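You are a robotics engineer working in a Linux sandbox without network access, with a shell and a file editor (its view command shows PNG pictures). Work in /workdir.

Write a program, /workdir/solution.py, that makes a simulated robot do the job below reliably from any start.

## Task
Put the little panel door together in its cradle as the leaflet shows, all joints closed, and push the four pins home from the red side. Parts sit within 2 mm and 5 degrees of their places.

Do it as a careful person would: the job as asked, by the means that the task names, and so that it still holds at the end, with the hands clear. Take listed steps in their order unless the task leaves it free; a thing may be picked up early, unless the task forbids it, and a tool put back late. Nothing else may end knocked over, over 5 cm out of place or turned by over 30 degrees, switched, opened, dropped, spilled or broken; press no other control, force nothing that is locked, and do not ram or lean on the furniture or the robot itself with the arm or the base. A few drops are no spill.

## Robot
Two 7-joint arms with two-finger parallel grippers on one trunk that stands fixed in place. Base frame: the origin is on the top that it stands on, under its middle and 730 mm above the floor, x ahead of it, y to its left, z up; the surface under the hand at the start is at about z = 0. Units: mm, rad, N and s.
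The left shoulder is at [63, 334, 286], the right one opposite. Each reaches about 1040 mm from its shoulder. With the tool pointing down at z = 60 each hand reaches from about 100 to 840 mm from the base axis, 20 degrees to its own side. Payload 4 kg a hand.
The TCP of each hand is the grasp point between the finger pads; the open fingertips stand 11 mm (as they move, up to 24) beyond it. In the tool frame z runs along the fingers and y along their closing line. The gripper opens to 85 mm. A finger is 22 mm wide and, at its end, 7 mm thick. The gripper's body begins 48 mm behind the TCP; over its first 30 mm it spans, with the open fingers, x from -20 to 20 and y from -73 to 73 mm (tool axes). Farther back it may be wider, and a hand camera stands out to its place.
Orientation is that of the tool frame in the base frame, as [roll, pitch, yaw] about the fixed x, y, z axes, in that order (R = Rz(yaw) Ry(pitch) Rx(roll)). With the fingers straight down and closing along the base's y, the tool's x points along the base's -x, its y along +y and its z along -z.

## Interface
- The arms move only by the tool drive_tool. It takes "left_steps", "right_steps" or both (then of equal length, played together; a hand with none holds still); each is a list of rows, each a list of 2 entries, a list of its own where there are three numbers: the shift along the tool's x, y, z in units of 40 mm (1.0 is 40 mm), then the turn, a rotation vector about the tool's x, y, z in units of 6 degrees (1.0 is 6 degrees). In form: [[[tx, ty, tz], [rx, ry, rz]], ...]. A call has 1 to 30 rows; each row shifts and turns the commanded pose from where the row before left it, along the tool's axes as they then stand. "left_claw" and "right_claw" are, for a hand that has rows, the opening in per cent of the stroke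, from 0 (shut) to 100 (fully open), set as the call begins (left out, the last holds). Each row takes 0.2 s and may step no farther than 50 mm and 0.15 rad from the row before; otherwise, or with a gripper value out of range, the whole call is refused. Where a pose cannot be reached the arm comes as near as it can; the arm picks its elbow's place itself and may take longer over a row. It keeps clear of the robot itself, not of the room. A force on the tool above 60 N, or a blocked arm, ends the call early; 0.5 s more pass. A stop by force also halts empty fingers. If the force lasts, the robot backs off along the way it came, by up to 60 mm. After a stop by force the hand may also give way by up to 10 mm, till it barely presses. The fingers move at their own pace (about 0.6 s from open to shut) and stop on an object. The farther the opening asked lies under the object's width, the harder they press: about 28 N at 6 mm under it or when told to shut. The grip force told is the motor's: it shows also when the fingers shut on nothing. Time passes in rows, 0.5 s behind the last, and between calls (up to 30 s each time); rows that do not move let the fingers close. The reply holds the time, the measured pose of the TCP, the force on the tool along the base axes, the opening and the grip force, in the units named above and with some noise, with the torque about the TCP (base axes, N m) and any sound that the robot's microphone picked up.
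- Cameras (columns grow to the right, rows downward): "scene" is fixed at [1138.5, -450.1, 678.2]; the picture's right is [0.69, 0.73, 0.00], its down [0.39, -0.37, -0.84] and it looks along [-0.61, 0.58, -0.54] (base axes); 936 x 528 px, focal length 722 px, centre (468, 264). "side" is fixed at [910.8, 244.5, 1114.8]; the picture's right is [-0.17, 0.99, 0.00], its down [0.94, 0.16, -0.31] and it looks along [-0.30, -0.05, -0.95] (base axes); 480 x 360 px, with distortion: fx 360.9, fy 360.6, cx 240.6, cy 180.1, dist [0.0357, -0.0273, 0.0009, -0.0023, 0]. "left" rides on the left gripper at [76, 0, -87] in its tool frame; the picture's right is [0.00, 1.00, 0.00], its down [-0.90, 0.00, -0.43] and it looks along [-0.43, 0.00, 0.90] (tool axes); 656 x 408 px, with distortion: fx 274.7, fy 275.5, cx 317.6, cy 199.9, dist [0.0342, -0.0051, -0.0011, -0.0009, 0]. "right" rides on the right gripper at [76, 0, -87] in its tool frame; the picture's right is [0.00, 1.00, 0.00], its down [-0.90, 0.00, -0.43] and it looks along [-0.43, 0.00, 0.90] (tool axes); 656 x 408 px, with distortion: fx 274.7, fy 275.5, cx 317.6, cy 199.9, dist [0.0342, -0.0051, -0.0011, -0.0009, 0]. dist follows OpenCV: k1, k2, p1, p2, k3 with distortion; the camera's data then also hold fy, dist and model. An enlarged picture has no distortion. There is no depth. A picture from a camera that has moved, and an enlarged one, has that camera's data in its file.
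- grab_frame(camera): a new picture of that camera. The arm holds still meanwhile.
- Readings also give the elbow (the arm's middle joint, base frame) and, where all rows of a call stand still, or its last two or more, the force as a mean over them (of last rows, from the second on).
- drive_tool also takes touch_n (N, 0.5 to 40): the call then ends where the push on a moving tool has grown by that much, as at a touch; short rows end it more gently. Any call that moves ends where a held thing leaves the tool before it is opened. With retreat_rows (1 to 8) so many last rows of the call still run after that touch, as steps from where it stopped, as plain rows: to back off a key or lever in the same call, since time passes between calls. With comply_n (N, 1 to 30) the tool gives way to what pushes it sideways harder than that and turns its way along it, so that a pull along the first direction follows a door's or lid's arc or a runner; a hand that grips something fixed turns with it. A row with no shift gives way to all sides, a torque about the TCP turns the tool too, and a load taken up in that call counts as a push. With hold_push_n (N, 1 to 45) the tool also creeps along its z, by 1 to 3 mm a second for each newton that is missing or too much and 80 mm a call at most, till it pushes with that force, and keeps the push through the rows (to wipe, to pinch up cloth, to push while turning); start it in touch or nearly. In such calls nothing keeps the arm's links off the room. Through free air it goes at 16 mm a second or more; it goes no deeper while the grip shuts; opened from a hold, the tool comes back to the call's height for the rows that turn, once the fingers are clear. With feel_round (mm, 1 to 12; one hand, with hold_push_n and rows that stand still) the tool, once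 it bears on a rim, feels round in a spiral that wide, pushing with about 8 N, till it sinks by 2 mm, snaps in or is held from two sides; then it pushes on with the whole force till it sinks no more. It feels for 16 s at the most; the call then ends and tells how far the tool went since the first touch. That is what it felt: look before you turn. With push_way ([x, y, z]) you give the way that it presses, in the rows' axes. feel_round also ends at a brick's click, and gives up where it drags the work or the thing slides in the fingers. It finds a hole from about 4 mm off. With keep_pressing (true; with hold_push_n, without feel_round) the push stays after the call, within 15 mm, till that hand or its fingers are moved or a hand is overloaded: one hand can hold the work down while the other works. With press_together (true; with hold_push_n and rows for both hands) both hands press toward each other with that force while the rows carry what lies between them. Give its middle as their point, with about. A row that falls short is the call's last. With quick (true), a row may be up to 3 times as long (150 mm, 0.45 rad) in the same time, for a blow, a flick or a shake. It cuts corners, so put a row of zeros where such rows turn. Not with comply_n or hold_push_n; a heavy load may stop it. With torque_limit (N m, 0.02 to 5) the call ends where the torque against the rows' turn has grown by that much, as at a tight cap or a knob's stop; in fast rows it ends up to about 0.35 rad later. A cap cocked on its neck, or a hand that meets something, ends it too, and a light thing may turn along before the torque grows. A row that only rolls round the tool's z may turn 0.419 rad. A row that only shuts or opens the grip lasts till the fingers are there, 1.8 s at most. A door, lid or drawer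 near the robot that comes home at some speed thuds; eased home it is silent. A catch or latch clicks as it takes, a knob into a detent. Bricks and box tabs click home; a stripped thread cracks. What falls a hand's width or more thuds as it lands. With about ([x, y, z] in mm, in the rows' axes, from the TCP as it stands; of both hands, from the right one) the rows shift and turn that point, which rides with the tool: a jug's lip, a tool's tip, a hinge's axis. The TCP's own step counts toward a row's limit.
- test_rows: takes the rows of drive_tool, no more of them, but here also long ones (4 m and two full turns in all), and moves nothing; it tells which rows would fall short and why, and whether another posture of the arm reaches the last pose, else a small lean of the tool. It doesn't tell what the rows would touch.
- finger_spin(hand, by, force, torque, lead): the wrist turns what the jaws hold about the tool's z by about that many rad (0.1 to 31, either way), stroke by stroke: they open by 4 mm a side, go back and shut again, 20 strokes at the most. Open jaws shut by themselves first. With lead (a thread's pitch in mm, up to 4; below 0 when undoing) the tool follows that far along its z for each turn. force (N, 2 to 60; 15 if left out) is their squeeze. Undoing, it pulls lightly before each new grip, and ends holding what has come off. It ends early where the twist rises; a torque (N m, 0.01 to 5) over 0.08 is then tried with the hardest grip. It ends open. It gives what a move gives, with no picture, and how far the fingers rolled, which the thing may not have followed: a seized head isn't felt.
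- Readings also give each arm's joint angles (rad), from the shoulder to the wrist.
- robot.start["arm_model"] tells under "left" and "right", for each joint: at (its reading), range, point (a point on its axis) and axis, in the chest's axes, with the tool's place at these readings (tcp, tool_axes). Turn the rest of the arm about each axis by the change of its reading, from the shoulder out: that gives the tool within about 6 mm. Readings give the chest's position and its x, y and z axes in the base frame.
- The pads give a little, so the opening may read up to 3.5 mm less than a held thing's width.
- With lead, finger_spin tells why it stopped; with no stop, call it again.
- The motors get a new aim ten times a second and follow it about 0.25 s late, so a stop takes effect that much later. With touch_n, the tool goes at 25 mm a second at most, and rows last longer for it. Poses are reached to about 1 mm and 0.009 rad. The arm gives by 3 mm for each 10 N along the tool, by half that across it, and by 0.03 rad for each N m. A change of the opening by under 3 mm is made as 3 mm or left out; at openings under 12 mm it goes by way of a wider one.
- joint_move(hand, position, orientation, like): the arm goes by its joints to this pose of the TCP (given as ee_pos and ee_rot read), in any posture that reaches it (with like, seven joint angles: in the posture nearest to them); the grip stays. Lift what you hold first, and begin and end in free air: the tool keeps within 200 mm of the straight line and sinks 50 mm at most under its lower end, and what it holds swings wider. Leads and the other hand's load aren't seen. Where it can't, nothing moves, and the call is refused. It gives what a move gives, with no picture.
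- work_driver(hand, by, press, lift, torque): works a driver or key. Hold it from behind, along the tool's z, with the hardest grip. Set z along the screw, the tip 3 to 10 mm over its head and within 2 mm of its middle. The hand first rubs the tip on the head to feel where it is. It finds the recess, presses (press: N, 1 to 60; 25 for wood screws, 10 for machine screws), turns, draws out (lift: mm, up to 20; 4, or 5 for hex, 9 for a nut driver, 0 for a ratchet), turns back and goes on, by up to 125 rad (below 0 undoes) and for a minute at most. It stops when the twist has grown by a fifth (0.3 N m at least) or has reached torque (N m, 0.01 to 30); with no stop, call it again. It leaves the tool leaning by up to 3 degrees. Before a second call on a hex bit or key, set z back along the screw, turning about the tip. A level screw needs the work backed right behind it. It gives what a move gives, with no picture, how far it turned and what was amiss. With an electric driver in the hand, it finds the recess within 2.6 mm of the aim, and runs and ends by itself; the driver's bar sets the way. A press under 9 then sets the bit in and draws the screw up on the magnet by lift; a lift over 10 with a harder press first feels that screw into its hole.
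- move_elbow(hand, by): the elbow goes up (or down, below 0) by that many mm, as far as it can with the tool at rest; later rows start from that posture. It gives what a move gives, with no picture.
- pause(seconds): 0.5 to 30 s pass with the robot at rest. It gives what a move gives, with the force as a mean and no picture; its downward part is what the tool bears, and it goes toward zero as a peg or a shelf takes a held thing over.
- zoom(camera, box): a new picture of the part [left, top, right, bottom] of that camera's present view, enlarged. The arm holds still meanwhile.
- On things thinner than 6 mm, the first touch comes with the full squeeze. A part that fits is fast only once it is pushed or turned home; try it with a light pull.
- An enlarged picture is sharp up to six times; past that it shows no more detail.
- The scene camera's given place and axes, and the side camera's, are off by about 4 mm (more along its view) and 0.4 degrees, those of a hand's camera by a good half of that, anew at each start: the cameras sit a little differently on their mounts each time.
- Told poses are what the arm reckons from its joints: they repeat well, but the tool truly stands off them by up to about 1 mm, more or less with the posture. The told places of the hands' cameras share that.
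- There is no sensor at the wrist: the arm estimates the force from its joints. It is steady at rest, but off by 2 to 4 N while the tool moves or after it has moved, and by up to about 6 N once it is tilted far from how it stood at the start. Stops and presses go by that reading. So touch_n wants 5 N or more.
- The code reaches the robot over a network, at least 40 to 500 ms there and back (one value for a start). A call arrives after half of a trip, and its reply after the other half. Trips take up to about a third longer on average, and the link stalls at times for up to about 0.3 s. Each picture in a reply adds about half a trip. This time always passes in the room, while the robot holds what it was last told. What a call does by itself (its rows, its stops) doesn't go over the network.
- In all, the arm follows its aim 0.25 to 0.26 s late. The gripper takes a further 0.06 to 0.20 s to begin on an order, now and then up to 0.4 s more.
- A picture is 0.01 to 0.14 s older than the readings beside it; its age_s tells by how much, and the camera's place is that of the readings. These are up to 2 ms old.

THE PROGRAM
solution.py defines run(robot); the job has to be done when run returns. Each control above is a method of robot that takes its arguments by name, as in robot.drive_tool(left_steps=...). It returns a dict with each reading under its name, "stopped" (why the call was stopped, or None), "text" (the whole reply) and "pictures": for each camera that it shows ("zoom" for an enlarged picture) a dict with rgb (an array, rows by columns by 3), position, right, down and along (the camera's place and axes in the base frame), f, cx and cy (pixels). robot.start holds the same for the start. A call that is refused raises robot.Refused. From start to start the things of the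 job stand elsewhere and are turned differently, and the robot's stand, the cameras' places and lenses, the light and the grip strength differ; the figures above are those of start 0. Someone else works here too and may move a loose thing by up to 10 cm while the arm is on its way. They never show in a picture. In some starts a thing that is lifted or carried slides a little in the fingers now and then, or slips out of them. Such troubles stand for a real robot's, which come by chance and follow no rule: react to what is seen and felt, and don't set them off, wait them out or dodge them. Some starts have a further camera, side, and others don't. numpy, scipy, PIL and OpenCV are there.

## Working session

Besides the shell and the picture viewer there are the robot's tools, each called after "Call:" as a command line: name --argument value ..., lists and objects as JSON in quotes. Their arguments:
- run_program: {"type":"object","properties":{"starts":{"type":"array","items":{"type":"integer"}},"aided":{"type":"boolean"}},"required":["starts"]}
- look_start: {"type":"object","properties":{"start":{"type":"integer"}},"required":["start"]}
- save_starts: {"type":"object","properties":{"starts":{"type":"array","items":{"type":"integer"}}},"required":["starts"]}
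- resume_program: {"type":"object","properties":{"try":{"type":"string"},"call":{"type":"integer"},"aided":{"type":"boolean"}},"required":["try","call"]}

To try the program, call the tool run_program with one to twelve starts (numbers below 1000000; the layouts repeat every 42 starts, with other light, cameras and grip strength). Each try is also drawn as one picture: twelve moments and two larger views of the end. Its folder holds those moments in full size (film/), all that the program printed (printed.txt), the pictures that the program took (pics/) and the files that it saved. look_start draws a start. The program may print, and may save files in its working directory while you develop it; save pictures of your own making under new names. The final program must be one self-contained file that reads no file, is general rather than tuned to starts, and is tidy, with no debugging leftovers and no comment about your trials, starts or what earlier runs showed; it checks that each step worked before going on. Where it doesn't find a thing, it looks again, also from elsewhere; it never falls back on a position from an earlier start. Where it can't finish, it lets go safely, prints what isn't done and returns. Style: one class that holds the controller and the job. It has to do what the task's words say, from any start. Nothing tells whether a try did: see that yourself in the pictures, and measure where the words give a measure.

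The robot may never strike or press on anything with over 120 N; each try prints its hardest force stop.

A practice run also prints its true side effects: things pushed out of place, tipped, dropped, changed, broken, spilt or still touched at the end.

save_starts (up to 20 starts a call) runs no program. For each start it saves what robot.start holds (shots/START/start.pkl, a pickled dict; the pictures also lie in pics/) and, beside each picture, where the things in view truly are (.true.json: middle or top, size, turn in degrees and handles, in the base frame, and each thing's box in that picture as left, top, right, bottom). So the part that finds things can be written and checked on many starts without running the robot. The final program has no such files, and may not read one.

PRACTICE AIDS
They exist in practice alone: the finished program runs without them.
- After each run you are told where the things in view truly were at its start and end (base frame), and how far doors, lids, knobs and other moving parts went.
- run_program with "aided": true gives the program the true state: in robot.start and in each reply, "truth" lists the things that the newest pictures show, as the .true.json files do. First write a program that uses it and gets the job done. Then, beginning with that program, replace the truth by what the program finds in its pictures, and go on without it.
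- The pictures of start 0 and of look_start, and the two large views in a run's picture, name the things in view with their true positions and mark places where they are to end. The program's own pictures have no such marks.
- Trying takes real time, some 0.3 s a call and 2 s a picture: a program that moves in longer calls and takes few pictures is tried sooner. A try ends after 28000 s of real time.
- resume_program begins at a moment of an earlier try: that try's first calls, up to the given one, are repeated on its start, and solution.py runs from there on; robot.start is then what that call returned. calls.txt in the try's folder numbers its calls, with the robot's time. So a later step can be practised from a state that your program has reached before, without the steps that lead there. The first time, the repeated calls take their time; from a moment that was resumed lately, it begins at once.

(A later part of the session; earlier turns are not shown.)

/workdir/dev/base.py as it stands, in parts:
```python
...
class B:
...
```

View /workdir/pics/a.png

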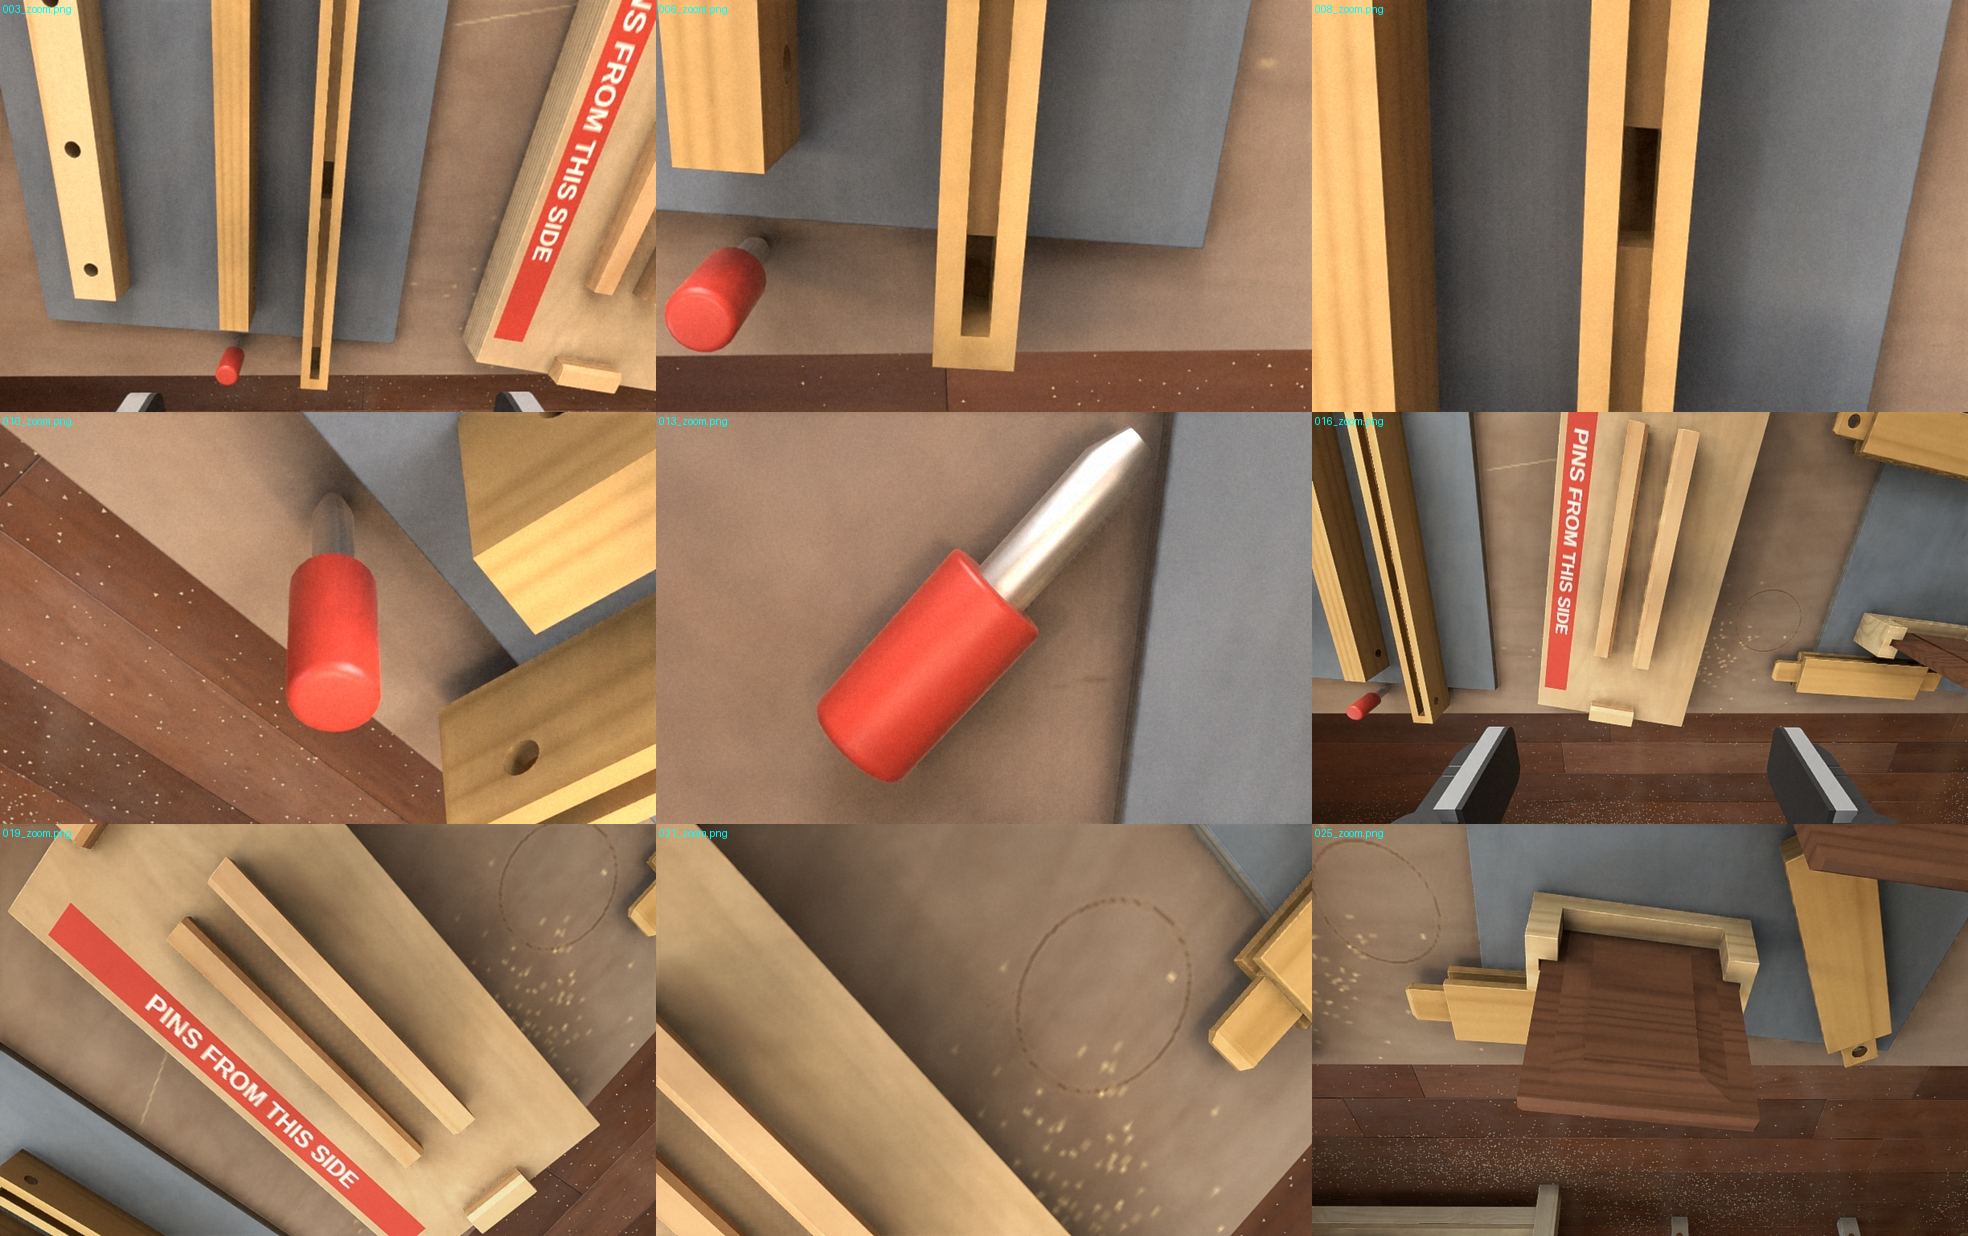

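```bash
cd /workdir; python3 - <<'EOF'
from PIL import Image, ImageDraw
import pickle
W=Image.new('RGB',(492*4,230*7))
for s in range(28):
    st=pickle.load(open(f'shots/{s}/start.pkl','rb'))
    p=st['pictures']['left']
    im=Image.fromarray(p['rgb']).resize((492,306)).crop((0,0,492,230)); ImageDraw.Draw(im).text((3,3),str(s),fill=(0,255,255))
    W.paste(im,((s%4)*492,(s//4)*230))
    if s<8: print(s,p['rgb'].shape,p['f'],p.get('fy'),p['cx'],p['cy'],p.get('dist'),p.get('model'),[round(x,2) for x in st['left_joint angles']],st['left_ee_rot'],[round(x,2) for x in st['right_joint angles']],st['right_ee_rot'])
W.save('pics/a.png')
import numpy as np
from scipy.spatial.transform import Rotation as Rot
for s in range(0,28,3):
    st=pickle.load(open(f'shots/{s}/start.pkl','rb'))
    for h in('left','right'):
        p=st['pictures'][h]; R=Rot.from_euler('xyz',st[h+'_ee_rot']).as_matrix()
        print(s,h,p['rgb'].shape,p['f'],p.get('model'),np.round(R.T@(p['position']-st[h+'_ee_pos']),1),np.round(R.T@p['along'],3),np.round(R.T@p['right'],3), np.round(st['arm_model'][h]['point'][0]))
EOF
```

```text
0 (408, 656, 3) 274.7 275.5 317.6 199.9 [ 0.0342 -0.0051 -0.0011 -0.0009  0.    ] radial [0.62, 0.22, 1.06, 1.65, -0.2, 1.38, -2.68] [-3.14, 0.004, -3.141] [0.65, 0.49, 1.01, 1.64, -0.43, 1.25, -2.7] [3.141, 0.0, 3.141]
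1 (408, 656, 3) 274.7 275.5 317.6 199.9 [ 0.0342 -0.0051 -0.0011 -0.0009  0.    ] radial [-0.21, 0.25, -0.71, 1.68, 0.17, 1.28, 2.61] [-3.14, -0.002, -3.141] [0.45, 0.19, -0.27, 1.47, 0.05, 1.49, 2.43] [-3.14, 0.0, -3.141]
2 (408, 656, 3) 274.7 275.5 317.6 199.9 [ 0.0342 -0.0051 -0.0011 -0.0009  0.    ] radial [0.11, 0.4, -0.59, 1.48, 0.22, 1.33, 2.42] [3.142, -0.002, -3.138] [-0.61, 0.53, -1.26, 1.46, 0.5, 1.51, 2.51] [-3.141, 0.0, 3.141]
3 (408, 656, 3) 274.7 275.5 317.6 199.9 [ 0.0342 -0.0051 -0.0011 -0.0009  0.    ] radial [-0.85, 0.59, -1.44, 1.66, 0.59, 1.42, 2.47] [3.142, 0.002, 3.141] [0.57, 0.26, -0.2, 1.41, 0.05, 1.48, 2.37] [3.141, 0.0, -3.142]
4 (408, 656, 3) 274.7 275.5 317.6 199.9 [ 0.0342 -0.0051 -0.0011 -0.0009  0.    ] radial [2.04, -0.5, 1.66, 1.82, 0.51, 1.31, 2.62] [-3.141, 0.002, -3.141] [0.31, 0.4, -0.37, 1.38, 0.14, 1.39, 2.46] [3.142, 0.0, 3.142]
5 (408, 656, 3) 274.7 275.5 317.6 199.9 [ 0.0342 -0.0051 -0.0011 -0.0009  0.    ] radial [-0.47, 0.46, -1.01, 1.47, 0.39, 1.42, 2.59] [-3.142, 0.002, -3.141] [-0.65, 0.56, -1.01, 1.59, 0.49, 1.27, 2.7] [-3.142, 0.0, -3.14]
6 (408, 656, 3) 274.7 275.5 317.6 199.9 [ 0.0342 -0.0051 -0.0011 -0.0009  0.    ] radial [-0.72, 0.44, 0.45, 1.43, -0.19, 1.32, -1.97] [3.142, 0.0, -3.141] [0.15, 0.42, -0.55, 1.52, 0.23, 1.27, 2.41] [3.142, 0.0, -3.141]
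7 (408, 656, 3) 274.7 275.5 317.6 199.9 [ 0.0342 -0.0051 -0.0011 -0.0009  0.    ] radial [-0.61, 0.33, -1.24, 1.57, 0.31, 1.47, 2.49] [3.14, -0.002, 3.141] [0.51, 0.42, 0.76, 1.63, -0.31, 1.21, -2.82] [-3.141, 0.0, -3.14]
0 left (408, 656, 3) 274.7 radial [ 74.9  -0.3 -87.6] [-0.429  0.     0.903] [-0.002  1.    -0.002] [  60.  330. -128.]
0 right (408, 656, 3) 274.7 radial [ 75.2  -0.1 -86.8] [-0.431  0.001  0.902] [ 0.     1.    -0.001] [  60. -330. -128.]
3 left (408, 656, 3) 274.7 radial [ 75.4   0.7 -87.6] [-0.429  0.     0.903] [0.001 1.    0.   ] [  60.  330. -128.]
3 right (408, 656, 3) 274.7 radial [ 76.1   0.6 -86.8] [-0.43  -0.001  0.903] [0.001 1.    0.001] [  60. -330. -128.]
6 left (408, 656, 3) 274.7 radial [ 74.8   0.1 -87.9] [-0.429  0.001  0.903] [ 0.     1.    -0.001] [  60.  330. -128.]
6 right (408, 656, 3) 274.7 radial [ 75.1   0.7 -86.7] [-0.429  0.001  0.903] [-0.     1.    -0.001] [  60. -330. -128.]
9 left (408, 656, 3) 274.7 radial [ 74.8  -0.7 -87.2] [-0.43  -0.     0.903] [-0.002  1.    -0.001] [  60.  330. -128.]
9 right (408, 656, 3) 274.7 radial [ 75.4   0.  -86.9] [-0.43  -0.001  0.903] [-0.002  1.     0.   ] [  60. -330. -128.]
12 left (408, 656, 3) 274.7 radial [ 76.2   0.1 -87.3] [-0.431  0.001  0.902] [ 0.001  1.    -0.001] [  60.  330. -128.]
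12 right (408, 656, 3) 274.7 radial [ 76.6  -0.4 -87. ] [-0.431  0.001  0.902] [-0.     1.    -0.001] [  60. -330. -128.]
15 left (408, 656, 3) 274.7 radial [ 75.9   0.9 -87.5] [-0.429 -0.     0.903] [0.001 1.    0.001] [  60.  330. -128.]
15 right (408, 656, 3) 274.7 radial [ 76.5   0.5 -86.6] [-0.43  -0.     0.903] [-0.001  1.    -0.   ] [  60. -330. -128.]
18 left (408, 656, 3) 274.7 radial [ 76.8   0.1 -87.5] [-0.43  -0.001  0.903] [-0.     1.     0.001] [  60.  330. -128.]
18 right (408, 656, 3) 274.7 radial [ 76.3  -0.4 -86.9] [-0.429 -0.001  0.904] [0.    1.    0.001] [  60. -330. -128.]
21 left (408, 656, 3) 274.7 radial [ 74.6   0.2 -87.5] [-0.43  -0.001  0.903] [0.    1.    0.001] [  60.  330. -128.]
21 right (408, 656, 3) 274.7 radial [ 75.    0.5 -86.8] [-0.43  -0.001  0.903] [0.001 1.    0.001] [  60. -330. -128.]
24 left (408, 656, 3) 274.7 radial [ 76.4   0.6 -87.4] [-0.429  0.002  0.903] [ 0.002  1.    -0.001] [  60.  330. -128.]
24 right (408, 656, 3) 274.7 radial [ 76.6   0.1 -86.8] [-0.429  0.001  0.903] [ 0.002  1.    -0.   ] [  60. -330. -128.]
27 left (408, 656, 3) 274.7 radial [ 76.    0.5 -87.3] [-0.43   0.     0.903] [-0.001  1.    -0.001] [  60.  330. -128.]
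27 right (408, 656, 3) 274.7 radial [ 76.    0.4 -86.9] [-0.43  -0.001  0.903] [-0.001  1.     0.   ] [  60. -330. -128.]
```

View /workdir/pics/a.png

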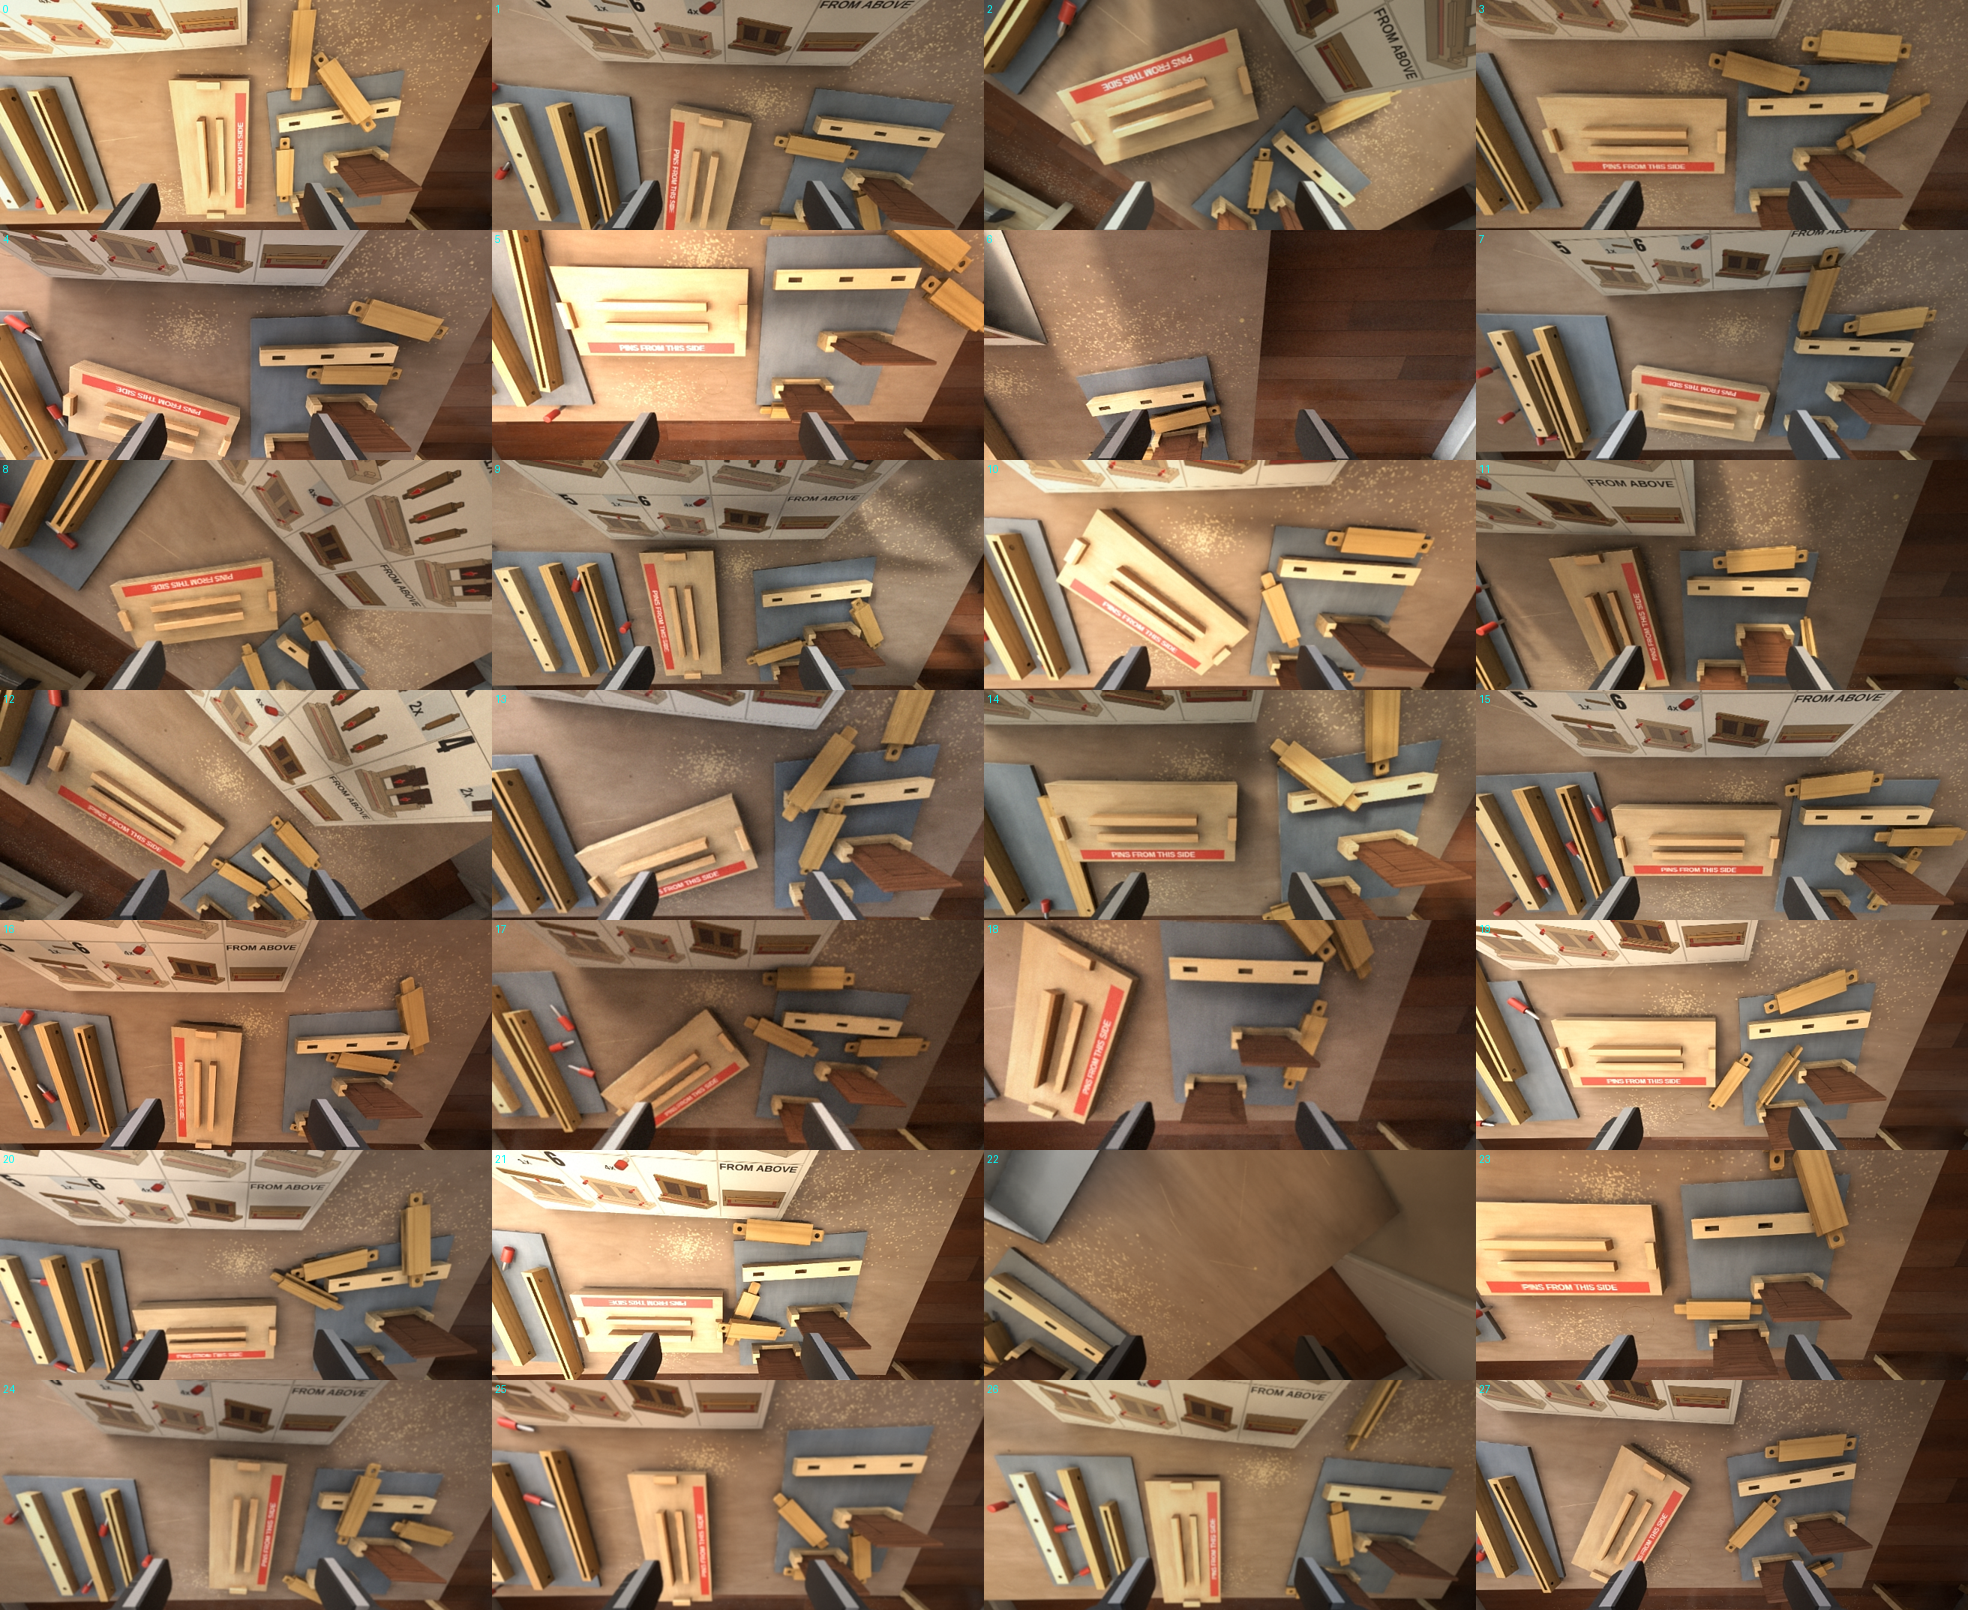

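```bash
cd /workdir; cat > dev/k.py <<'EOF'
import pickle,numpy as np
from scipy.spatial.transform import Rotation as Rot
np.set_printoptions(precision=3,suppress=True,linewidth=150)
for s in (0,4):
  st=pickle.load(open(f'shots/{s}/start.pkl','rb'))
  for h in('left','right'):
    m=st['arm_model'][h]; P=np.array(m['point']);A=np.array(m['axis']); tcp=np.array(m['tcp']); Rt=np.array(m['tool_axes']).T
    for i in range(7):
        R=Rot.from_rotvec(-m['at'][i]*A[i]/np.linalg.norm(A[i])).as_matrix()
        P[i+1:]=(P[i+1:]-P[i])@R.T+P[i]; A[i+1:]=A[i+1:]@R.T; tcp=R@(tcp-P[i])+P[i]; Rt=R@Rt
    print(h); print(np.c_[P,A]); print(tcp,Rt.ravel())
EOF
python3 dev/k.py | head -22; python3 - <<'EOF'
import pickle
for s in range(0,28):
    st=pickle.load(open(f'/workdir/shots/{s}/start.pkl','rb'))
    print(s,st['left_ee_pos'],st['right_ee_pos'],'side' in st['pictures'],end=' | ')
EOF
```

```text
left
[[  60.     330.    -128.3      0.       0.      -1.   ]
 [  59.94   335.382    0.      -0.       1.       0.   ]
 [  59.948  341.785  210.446   -0.      -0.       1.   ]
 [  59.955  335.393  420.799   -0.       1.      -0.   ]
 [  59.888  328.972  629.223   -0.       0.       1.   ]
 [  59.944  328.891  735.159    0.       1.      -0.   ]
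 [  59.941  328.63   902.56    -0.      -0.       1.   ]]
[  59.9    328.594 1044.661] [-1. -0. -0.  0. -1. -0. -0. -0.  1.]
right
[[  60.    -330.    -128.3      0.       0.       1.   ]
 [  60.02  -335.42     0.       0.       1.       0.   ]
 [  59.959 -341.762  210.408    0.      -0.      -1.   ]
 [  59.936 -335.33   420.79    -0.       1.      -0.   ]
 [  59.891 -328.963  629.242    0.      -0.      -1.   ]
 [  59.911 -328.819  735.166   -0.       1.      -0.   ]
 [  59.915 -328.661  902.566    0.      -0.      -1.   ]]
[  59.88  -328.676 1044.666] [-1.  0. -0. -0. -1.  0. -0.  0.  1.]
left
[[  60.     330.    -128.3      0.       0.      -1.   ]
 [  59.964  335.366    0.      -0.       1.       0.   ]
 [  59.981  341.769  210.381    0.       0.       1.   ]
0 [424.4, 410.2, 326.0] [499.0, -335.0, 244.3] True | 1 [413.6, 199.3, 294.5] [365.0, -91.0, 363.9] True | 2 [445.5, 114.6, 292.9] [474.0, -266.0, 325.5] True | 3 [445.5, 312.2, 286.0] [372.0, -55.4, 354.5] True | 4 [422.1, 342.7, 272.7] [452.0, -86.5, 309.8] True | 5 [482.3, 251.1, 311.6] [498.3, -336.1, 244.4] True | 6 [315.6, 731.5, 275.7] [447.4, -106.7, 270.5] True | 7 [405.5, 217.6, 347.7] [498.7, -335.2, 244.4] True | 8 [424.9, 174.0, 316.0] [427.1, -170.2, 296.2] True | 9 [393.4, 239.1, 350.9] [364.5, -94.5, 360.3] True | 10 [460.7, 288.7, 278.8] [372.1, -56.6, 353.3] True | 11 [400.6, 421.0, 301.5] [376.5, -2.8, 348.4] True | 12 [418.1, 191.3, 333.0] [443.2, -122.7, 300.3] True | 13 [458.1, 292.2, 277.6] [366.3, -83.0, 350.1] True | 14 [454.4, 403.0, 281.6] [375.0, -32.4, 334.8] True | 15 [409.7, 208.9, 305.6] [439.2, -136.6, 258.2] True | 16 [395.2, 235.3, 353.7] [372.2, -54.3, 324.8] True | 17 [457.0, 294.6, 342.8] [451.3, -88.4, 269.6] True | 18 [533.1, 500.1, 280.0] [499.0, -335.7, 279.6] True | 19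 [433.8, 328.1, 338.2] [497.9, -335.6, 244.0] True | 20 [383.7, 253.6, 333.1] [449.1, -99.1, 301.0] True | 21 [420.2, 344.9, 323.6] [373.5, -38.9, 320.9] True | 22 [448.5, 601.3, 276.4] [530.5, -354.5, 257.7] True | 23 [509.1, 417.6, 279.6] [376.4, -7.2, 277.5] True | 24 [408.3, 209.6, 342.8] [445.2, -115.1, 264.5] True | 25 [442.8, 315.3, 329.4] [371.5, -59.6, 321.1] True | 26 [425.0, 174.9, 334.4] [424.1, -177.7, 294.2] True | 27 [448.8, 405.8, 346.8] [454.7, -65.8, 270.1] True | 
```

```bash
cd /workdir; cat > dev/a_geom.py <<'EOF'
"""Assembles the little panel door in its cradle and pins it from the red side.

Lengths are in mm, angles in rad, poses are 4 x 4 matrices in the robot's base frame.
"""
from itertools import combinations, product
from types import SimpleNamespace as Record

import cv2
import numpy as np
from scipy.spatial.transform import Rotation

X, Y, Z = np.eye(3)
DEG = np.pi / 180
HANDS = ("left", "right")


# ---------------------------------------------------------------- poses

def unit(v):
    v = np.asarray(v, float)
    return v / np.maximum(np.linalg.norm(v, axis=-1, keepdims=True), 1e-12)


def turn(rotvec):
    return Rotation.from_rotvec(rotvec).as_matrix()


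def turn_of(R):
    return Rotation.from_matrix(R).as_rotvec()


def pose(R=None, p=(0, 0, 0)):
    R = np.eye(3) if R is None else np.asarray(R, float)
    p = np.asarray(p, float)
    T = np.zeros(np.broadcast_shapes(R.shape[:-2], p.shape[:-1]) + (4, 4))
    T[..., :3, :3], T[..., :3, 3], T[..., 3, 3] = R, p, 1
    return T


def inverse(T):
    R = np.swapaxes(T[..., :3, :3], -1, -2)
    return pose(R, -(R @ T[..., :3, 3:])[..., 0])


def apply(T, points):
    return np.asarray(points, float) @ np.swapaxes(T[..., :3, :3], -1, -2) + (
        T[:3, 3] if T.ndim == 2 else T[..., None, :3, 3])


def shifted(T, v):
    return pose(T[..., :3, :3], T[..., :3, 3] + v)


def frame(z, y):
    """The rotation with this z axis and with its y axis as near to y as it can be."""
    z = unit(z)
    x = unit(np.cross(y, z))
    return np.stack([x, np.cross(z, x), z], -1)


def between(A, B, share):
    """The poses at these shares of the straight way from A to B."""
    share = np.asarray(share, float)[..., None]
    R = A[:3, :3] @ turn(share * turn_of(A[:3, :3].T @ B[:3, :3]))
    return pose(R, A[:3, 3] + share * (B[:3, 3] - A[:3, 3]))


def apart(A, B):
    """The distance and the angle between two poses."""
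    return np.linalg.norm(A[:3, 3] - B[:3, 3]), np.linalg.norm(turn_of(A[:3, :3].T @ B[:3, :3]))


def wrap(angle):
    return (angle + np.pi) % (2 * np.pi) - np.pi


# ---------------------------------------------------------------- arm kinematics

def axis_turn(axis, angle):
    K = np.cross(np.eye(3), axis)
    angle = np.asarray(angle, float)[..., None, None]
    return np.eye(3) + np.sin(angle) * K + (1 - np.cos(angle)) * (K @ K)


def arm_from_model(model, chest):
    """The arm's axes with all joints at zero, in the base frame."""
    points, axes = np.array(model["point"], float), unit(model["axis"])
    tool = pose(np.array(model["tool_axes"]).T, model["tcp"])
    for i, angle in enumerate(model["at"]):
        R = axis_turn(axes[i], -angle)
        back = pose(R, points[i] - R @ points[i])
        points[i + 1:], axes[i + 1:], tool = apply(back, points[i + 1:]), axes[i + 1:] @ R.T, back @ tool
    points, axes, tool = apply(chest, points), axes @ chest[:3, :3].T, chest @ tool
    tool[:3, :3] = Rotation.from_matrix(tool[:3, :3]).as_matrix()
    return Record(points=points, axes=axes, tool=tool, limits=np.array(model["range"], float),
                  signs=np.sign(axes[:, 1] + axes[:, 2]), shoulder=np.r_[points[0, :2], points[1, 2]],
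                  upper=points[3, 2] - points[1, 2], fore=points[5, 2] - points[3, 2],
                  hand=tool[2, 3] - points[5, 2])


def forward(arm, q):
    """The tool's pose, and a point on each joint's axis with that axis, at joint angles q."""
    q = np.asarray(q, float)
    T = pose(p=np.zeros(q.shape[:-1] + (3,)))
    points, axes = [], []
    for i in range(7):
        points.append(T[..., :3, :3] @ arm.points[i] + T[..., :3, 3])
        axes.append(T[..., :3, :3] @ arm.axes[i])
        R = axis_turn(arm.axes[i], q[..., i])
        T = T @ pose(R, arm.points[i] - R @ arm.points[i])
    return T @ arm.tool, np.stack(points, -2), np.stack(axes, -2)


def postures(arm, T, swivel):
    """Joint angles that bring the tool about to T, the elbow swung from its highest place by swivel.

    Returns them with the room that is left to the nearest joint limit, below 0 if out of reach.
    """
    swivel = np.asarray(swivel, float)[..., None]
    line = T[..., :3, 3] - arm.hand * T[..., :3, 2] - arm.shoulder
    reach = np.linalg.norm(line, axis=-1, keepdims=True)
    way = line / reach
    lean = np.clip((reach ** 2 + arm.upper ** 2 - arm.fore ** 2) / (2 * reach * arm.upper), -1, 1)
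    side = unit(np.cross(Z, way))
    out = np.cos(swivel) * np.cross(way, side) + np.sin(swivel) * side
    upper = lean * way + np.sqrt(1 - lean ** 2) * out
    fore = unit(line - arm.upper * upper)
    heading = np.arctan2(upper[..., 1], upper[..., 0])
    flip = np.where(np.abs(wrap(heading - np.arctan2(way[..., 1], way[..., 0]))) > np.pi / 2, -1, 1)
    a1, a2 = wrap(heading + (flip < 0) * np.pi), flip * np.arccos(np.clip(upper[..., 2], -1, 1))
    R = axis_turn(Z, a1) @ axis_turn(Y, a2)
    v = (fore[..., None, :] @ R)[..., 0, :]
    a3, a4 = np.arctan2(v[..., 1], v[..., 0]), np.arccos(np.clip(v[..., 2], -1, 1))
    W = np.swapaxes(R @ axis_turn(Z, a3) @ axis_turn(Y, a4), -1, -2) @ T[..., :3, :3] @ arm.tool[:3, :3].T
    flip = np.where(W[..., 0, 2] < -0.5 * np.abs(W[..., 1, 2]), -1, 1)
    a5 = np.arctan2(flip * W[..., 1, 2], flip * W[..., 0, 2])
    a6 = flip * np.arccos(np.clip(W[..., 2, 2], -1, 1))
    a7 = np.arctan2(flip * W[..., 2, 1], -flip * W[..., 2, 0])
    q = np.stack(np.broadcast_arrays(a1, a2, a3, a4, a5, a6, a7), -1) * arm.signs
    room = np.minimum(q - arm.limits[:, 0], arm.limits[:, 1] - q).min(-1)
    return q, np.minimum(room, (arm.upper + arm.fore - reach[..., 0]) / 50)


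def track(arm, q, T, rounds=4):
    """The joint angles nearest to q that put the tool at T."""
    q = np.array(q, float)
    for _ in range(rounds):
        now, points, axes = forward(arm, q)
        J = np.r_[np.cross(axes, now[:3, 3] - points).T / 300, axes.T]
        error = np.r_[(T[:3, 3] - now[:3, 3]) / 300, turn_of(T[:3, :3] @ now[:3, :3].T)]
        q += J.T @ np.linalg.solve(J @ J.T + 1e-4 * np.eye(6), error)
    return q
EOF
cat > dev/t1.py <<'EOF'
import pickle
exec(open('/workdir/dev/a_geom.py').read())
np.set_printoptions(precision=3,suppress=True,linewidth=150)
st=pickle.load(open('/workdir/shots/3/start.pkl','rb'))
for h in HANDS:
    arm=arm_from_model(st['arm_model'][h],pose(np.array(st['chest axes']).T,st['chest position']))
    T,P,A=forward(arm,st[h+'_joint angles']); print(T[:3,3],st[h+'_ee_pos'],P[3],st[h+'_elbow'])
    T=pose(turn([0,0,1.])@turn([0,-.5,0])@np.diag([-1.,1,-1]),[550,100,80])
    q,room=postures(arm,T,np.array([-.6,-.3,0,.3,.6])); print(q,room)
    for qq in q: print(apart(forward(arm,qq)[0],T), apart(forward(arm,track(arm,qq,T))[0],T))
EOF
python3 dev/t1.py
```

```text
[445.535 312.359 285.747] [445.5, 312.2, 286.0] [204.326 509.43  638.333] [203.9, 509.1, 638.0]
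[[ 1.119  0.966  0.75   1.486 -0.125  0.875  1.601]
 [ 0.937  0.873  0.393  1.486  0.258  0.89   1.303]
 [ 0.714  0.839  0.     1.486  0.605  0.987  1.044]
 [ 0.491  0.873 -0.393  1.486  0.892  1.144  0.851]
 [ 0.309  0.966 -0.75   1.486  1.127  1.339  0.722]] [1.045 1.045 1.045 0.898 0.703]
(np.float64(9.250318987134047), np.float64(5.3840147003202776e-05)) (np.float64(1.1495448404895476e-11), np.float64(5.334508082413089e-14))
(np.float64(5.104207203241734), np.float64(3.969807195899185e-05)) (np.float64(3.410605131648481e-12), np.float64(1.6130802611686353e-14))
(np.float64(1.3641597234258762), np.float64(3.145824240395109e-05)) (np.float64(5.712692894303979e-13), np.float64(1.1937989631825966e-15))
(np.float64(4.921694242684786), np.float64(3.050815088324621e-05)) (np.float64(3.5297886589114624e-12), np.float64(1.8571177440453935e-14))
(np.float64(9.026576930133057), np.float64(3.2735547515543805e-05)) (np.float64(1.0263346487856659e-11), np.float64(4.736554469938795e-14))
[372.379 -55.201 354.72 ] [372.0, -55.4, 354.5] [ 152.115 -277.535  693.153] [152.1, -278.0, 693.2]
[[ 0.195  0.927 -0.776  1.611  1.041  0.462  2.678]
 [ 0.392  0.824 -0.411  1.611  0.397  0.296 -3.104]
 [ 0.64   0.787 -0.     1.611 -0.569  0.319 -2.276]
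 [ 0.888  0.824  0.411  1.611 -1.119  0.505 -1.869]
 [ 1.085  0.927  0.776  1.611 -1.399  0.738 -1.74 ]] [ 0.376 -0.049  0.778  0.92   0.92 ]
(np.float64(9.436776014675889), np.float64(0.00023036622807048475)) (np.float64(2.065049041284558e-10), np.float64(1.330185121522955e-12))
(np.float64(5.275999234937365), np.float64(0.00020136556631339378)) (np.float64(9.966257923198607e-12), np.float64(6.579433612503898e-14))
(np.float64(1.4199592385798414), np.float64(0.00016991911639226758)) (np.float64(5.084229945850415e-13), np.float64(6.17557440425821e-15))
(np.float64(5.175465339960678), np.float64(0.0001494709724838384)) (np.float64(8.050168109830101e-11), np.float64(5.280377503241503e-13))
(np.float64(9.347763683315133), np.float64(0.00014640933507059994)) (np.float64(1.0334352415626726e-10), np.float64(6.458550261136606e-13))
```

```bash
cd /workdir; df -h . | tail -1; cat > dev/base.py <<'EOF'
import time, pickle, os
np.set_printoptions(precision=2,suppress=True,linewidth=170)
CAM=np.array([76.,0,-87])
class B:
    def __init__(s,robot):
        s.r=robot; s.last=st=robot.start; s.log=[]
        if 'arm_model' not in st: st=pickle.load(open('/workdir/shots/3/start.pkl','rb'))
        s.arm={h:arm_from_model(st['arm_model'][h],pose(np.array(st['chest axes']).T,st['chest position'])) for h in HANDS}
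    def pose(s,h): return pose(Rotation.from_euler('xyz',s.last[h+'_ee_rot']).as_matrix(),s.last[h+'_ee_pos'])
    def rows(s,A,Bb,step=40,ang=.12,n=None):
        d=Bb[:3,3]-A[:3,3]; w=turn_of(A[:3,:3].T@Bb[:3,:3])
        n=n or max(1,int(np.ceil(max(np.linalg.norm(d)/step,np.linalg.norm(w)/ang))))
        return [[list((A[:3,:3]@turn(w*i/n)).T@d/n/40),list(w/n/np.radians(6))] for i in range(n)]
    def rep(s,h,T,tag=''):
        print(tag,h,'t',s.last['time'],'err',s.pose(h)[:3,3]-T[:3,3],turn_of(s.pose(h)[:3,:3]@T[:3,:3].T)/DEG,'F',s.last[h+'_ft_force'],'op',s.last[h+'_opening'],s.last[h+'_finger_force'],s.last['stopped'] or '',[l for l in s.last['text'].split('\n') if not l.startswith(('left','right','chest','time'))])
    def go(s,h,T,step=40,ang=.12,claw=None,n=None,frm=None,tag='',**k):
        rows=s.rows(s.pose(h) if frm is None else frm,T,step,ang,n)
        if claw is not None: k[h+'_claw']=claw
        for i in range(0,len(rows),30):
            s.last=s.r.drive_tool(**{h+'_steps':rows[i:i+30]},**k)
        s.rep(h,T,tag)
        return s.last
    def best(s,h,T):
        sw=np.array([0,.2,-.2,.4,-.4,.6,-.6])
        q,room=postures(s.arm[h],T,sw)
        sc=np.minimum(room,.3)-.1*abs(sw); i=np.argmax(sc)
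        return q[i],room[i]
    def jm(s,h,T,tag=''):
        q,room=s.best(h,T); q0=np.array(s.last[h+'_joint angles']); t=s.last['time']
        try:
            s.last=s.r.joint_move(hand=h,position=list(T[:3,3]),orientation=list(Rotation.from_matrix(T[:3,:3]).as_euler('xyz')),like=list(q))
        except s.r.Refused as e:
            print('REFUSED',e,q,room); return False
        s.rep(h,T,tag+' jm dq %.2f dt %.1f dev %.2f'%(abs(q-q0).max(),s.last['time']-t,abs(q-s.last[h+'_joint angles']).max()))
        return True
    def viewpose(s,h,p,dist,az,el,a=12):
        d=-np.array([np.cos(az*DEG)*np.sin(el*DEG),np.sin(az*DEG)*np.sin(el*DEG),np.cos(el*DEG)])
        best=None
        for yaw in range(0,360,15):
            R=frame(d,[-np.sin(yaw*DEG),np.cos(yaw*DEG),0])@turn([0,a*DEG,0])
            T=pose(R,np.array(p)-d*dist-R@CAM)
            q,room=s.best(h,T)
            c=-min(room,.3)*10+.1*abs(q-s.last[h+'_joint angles']).max()-T[2,3]/200
            if best is None or c<best[0]: best=(c,T)
        return best[1]
    def look(s,h,p,dist,az,el,ks,tag):
        if s.jm(h,s.viewpose(h,p,dist,az,el),tag):
            for k in ks: s.zoomat(h,p,k,tag)
    def zoomat(s,h,p,k,tag=''):
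        q=apply(inverse(s.pose(h)),p)-CAM
        x,y,z=q[1],q@[-.902,0,-.432],q@[-.432,0,.902]
        u,v=317.6+274.7*x/z,199.9+275*y/z
        w,hh=328/k,204/k
        u=np.clip(u,w,656-w); v=np.clip(v,hh,408-hh)
        r=s.r.zoom(camera=h,box=[u-w,v-hh,u+w,v+hh]); pic=dict(r['pictures']['zoom'])
        pic.update(tag=tag,hand=h,tool=s.pose(h),tools={g:s.pose(g) for g in HANDS},opening={g:s.last[g+'_opening'] for g in HANDS},truth=r.get('truth'))
        s.log.append(pic); pickle.dump(s.log,open('log.pkl','wb'))
        return pic
def down(yaw,tilt=0):
    return turn([0,0,np.radians(yaw)])@turn([0,-np.radians(tilt),0])@np.diag([-1.,1,-1])
EOF
cat dev/a_geom.py dev/base.py > solution.py; cat >> solution.py <<'EOF'
def run(robot):
    b=B(robot); t0=time.time()
    b.go('right',pose(down(0),[372,-300,380]))
    T=b.pose('right')
    for i in range(3): b.go('right',T,frm=T,tag='zero')
    for d in ([.5,0,0],[.5,0,0],[0,.5,0],[0,1,0],[0,0,-1],[0,0,1],[0,0,-10]):
        T2=shifted(T,d); b.go('right',T2,frm=T,tag='small %s'%d); T=T2
    c=[510,180,45]
    for az,el in((0,0),(0,35),(90,30),(-90,30),(180,15)): b.look('left',c,340,az,el,[1.7],'cradle')
    for az,el in((-90,45),(0,40),(90,10)): b.look('left',[510,85,50],260,az,el,[3.5],'cradleend')
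    for az,el in((0,0),(0,40),(90,35),(-20,20)): b.look('left',[402,383,20],280,az,el,[3],'rail')
    for az,el in((0,0),(20,35),(90,25),(-90,30)): b.look('left',[547,479,40],420,az,el,[1.8],'board')
    for az,el in((0,40),(-90,40),(180,30),(0,5)): b.look('left',[648,441,90],280,az,el,[2.4],'panel')
    for az,el in((0,30),(90,35),(-70,30)): b.look('left',[261,194,133],480,az,el,[1.2],'leaflet')
    b.jm('left',pose(down(0),[450,400,380]))
    for az,el in((0,0),(-90,40),(180,25),(90,20)): b.look('right',[539,-140,30],380,az,el,[1.7],'sboard')
    for az,el in((0,0),(180,25),(90,35)): b.look('right',[430,-80,40],220,az,el,[4],'stileend')
    print(time.time()-t0)
EOF
```

```text
/dev/vda        252G  1.6G   80G   2% /
```

Call:
run_program --starts '[3]' --aided true

```text
start 3: the program ran to its end; ended at 115 s after 67 calls; force stops 0; side effects: none; picture: runs/005_start3/film.png
truly, at the start (base frame, mm): door cradle middle [510.0, 180.0, 32.0], turned 90.0 degrees; oak stile middle [536.0, -76.0, 27.0], turned -178.0 degrees; oak stile middle [539.0, -146.0, 27.0], turned -178.0 degrees; drawbore pin middle [545.0, -105.0, 16.0], turned -76.0 degrees; drawbore pin middle [613.0, -189.0, 17.0], turned 76.0 degrees; drawbore pin middle [652.0, -178.0, 16.0], turned -9.0 degrees; drawbore pin middle [466.0, -260.0, 17.0], turned 93.0 degrees; oak end rail middle [402.0, 383.0, 18.0], turned 167.0 degrees; oak centre rail middle [486.0, 605.0, 18.0], turned 29.0 degrees; oak end rail middle [369.0, 528.0, 14.0], turned -5.0 degrees; raised walnut panel middle [648.0, 441.0, 78.0], turned 91.0 degrees; raised walnut panel middle [551.0, 519.0, 78.0], turned 91.0 degrees; door leaflet middle [261.0, 194.0, 133.0], turned 91.0 degrees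; rail and panel board middle [547.0, 479.0, 25.0], turned 91.0 degrees; stile and pin board middle [539.0, -161.0, 18.0], turned 92.0 degrees
truly, at the end (base frame, mm): door cradle middle [510.0, 180.0, 32.0], turned 90.0 degrees; oak stile middle [536.0, -76.0, 27.0], turned -178.0 degrees; oak stile middle [539.0, -146.0, 27.0], turned -178.0 degrees; drawbore pin middle [545.0, -105.0, 16.0], turned -76.0 degrees; drawbore pin middle [613.0, -189.0, 17.0], turned 76.0 degrees; drawbore pin middle [652.0, -178.0, 16.0], turned -9.0 degrees; drawbore pin middle [466.0, -260.0, 17.0], turned 93.0 degrees; oak end rail middle [402.0, 383.0, 18.0], turned 167.0 degrees; oak centre rail middle [486.0, 605.0, 18.0], turned 29.0 degrees; oak end rail middle [369.0, 528.0, 14.0], turned -5.0 degrees; raised walnut panel middle [648.0, 441.0, 78.0], turned 91.0 degrees; raised walnut panel middle [551.0, 519.0, 78.0], turned 91.0 degrees; stile and pin board middle [539.0, -161.0, 18.0], turned 92.0 degrees; door leaflet middle [261.0, 194.0, 133.0], turned 91.0 degrees; rail and panel board middle [547.0, 479.0, 25.0], turned 91.0 degrees; orange featherboard middle [316.0, -410.0, 7.0], turned -179.0 degrees
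[-0.03  0.14  0.24] F [0.2, 0.4, 0.5] op 85.3 0.1  []
rail jm dq 0.75 dt 3.0 dev 0.01 left t 48.8 err [-0.04  0.15 -0.2 ] [0.22 0.03 0.06] F [-0.9, 0.9, -0.1] op 85.3 0.1  []
board jm dq 0.36 dt 1.8 dev 0.02 left t 50.6 err [-0.07  0.56 -0.2 ] [-0.22  0.03  0.14] F [-0.8, 1.3, 0.6] op 85.3 0.0  []
REFUSED it found no way there; nothing moved [-0.33  1.16  0.08  0.   -0.12  2.38  0.02] -2.014501391320655
board jm dq 0.55 dt 2.5 dev 0.02 left t 53.1 err [-0.52  0.41  0.23] [-0.17 -0.05  0.14] F [0.0, 1.6, 0.5] op 85.3 0.0  []
board jm dq 1.08 dt 4.0 dev 0.02 left t 57.1 err [-0.08 -0.37 -0.01] [0.16 0.09 0.18] F [-0.1, 0.5, -0.2] op 85.3 0.1  []
REFUSED it found no way there; nothing moved [-0.11  1.27  0.76  0.   -0.64  2.35 -0.01] -2.2812613995619175
panel jm dq 0.37 dt 1.9 dev 0.02 left t 59.0 err [ 0.25  0.11 -0.27] [ 0.09  0.12 -0.04] F [0.9, 0.9, 0.7] op 85.3 0.0  []
panel jm dq 1.80 dt 6.1 dev 0.04 left t 65.1 err [ 0.08  0.44 -0.16] [ 0.24 -0.11  0.15] F [0.0, 2.2, -1.3] op 85.3 0.1  []
panel jm dq 0.99 dt 3.7 dev 0.02 left t 68.8 err [ 0.15  0.08 -0.09] [ 0.06  0.01 -0.22] F [0.3, 2.0, -0.2] op 85.3 0.0  []
REFUSED it found no way there; nothing moved [ 0.18  0.39 -0.    0.85 -0.19  2.21  0.17] -0.1647539147323145
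leaflet jm dq 2.22 dt 7.3 dev 0.03 left t 76.1 err [-0.25 -0.1   0.  ] [0.02 0.04 0.05] F [0.7, 1.4, -0.3] op 85.3 0.1  []
REFUSED it found no way there; nothing moved [ 1.    0.37 -0.    0.87  0.18  2.2  -0.06] -0.15717117207800246
 jm dq 2.11 dt 7.1 dev 0.05 left t 83.2 err [ 0.   0.  -0.2] [-0.21 -0.17 -0.21] F [0.6, 0.2, 0.0] op 85.3 0.2  []
sboard jm dq 0.88 dt 3.2 dev 0.05 right t 86.4 err [ 0.12 -0.02 -0.3 ] [ 0.13  0.   -0.03] F [1.1, -1.0, -0.1] op 85.3 0.1  []
sboard jm dq 2.25 dt 7.3 dev 0.01 right t 93.7 err [-0.28  0.07 -0.07] [-0.12 -0.12 -0.08] F [1.0, 0.0, 1.3] op 85.3 0.1  []
sboard jm dq 2.35 dt 7.7 dev 0.03 right t 101.4 err [ 0.08 -0.02  0.59] [ 0.08  0.14 -0.27] F [0.0, -1.1, 0.8] op 85.3 0.0  []
sboard jm dq 0.97 dt 3.6 dev 0.02 right t 105.0 err [-0.33 -0.1  -0.62] [-0.2  -0.03 -0.06] F [0.7, -0.2, 1.0] op 85.3 0.0  []
stileend jm dq 0.80 dt 3.3 dev 0.01 right t 108.3 err [ 0.32 -0.22  0.3 ] [-0.2  -0.08 -0.28] F [0.1, -0.9, 0.2] op 85.3 0.0  []
stileend jm dq 0.43 dt 2.2 dev 0.07 right t 110.5 err [-0.35  0.2   0.29] [ 0.03  0.11 -0.02] F [0.5, -1.1, 0.1] op 85.3 0.0  []
stileend jm dq 1.09 dt 4.1 dev 0.01 right t 114.6 err [ 0.35 -0.26 -0.23] [ 0.07 -0.2  -0.1 ] F [0.3, 0.0, 0.9] op 85.3 0.0  []
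133.38100385665894
```

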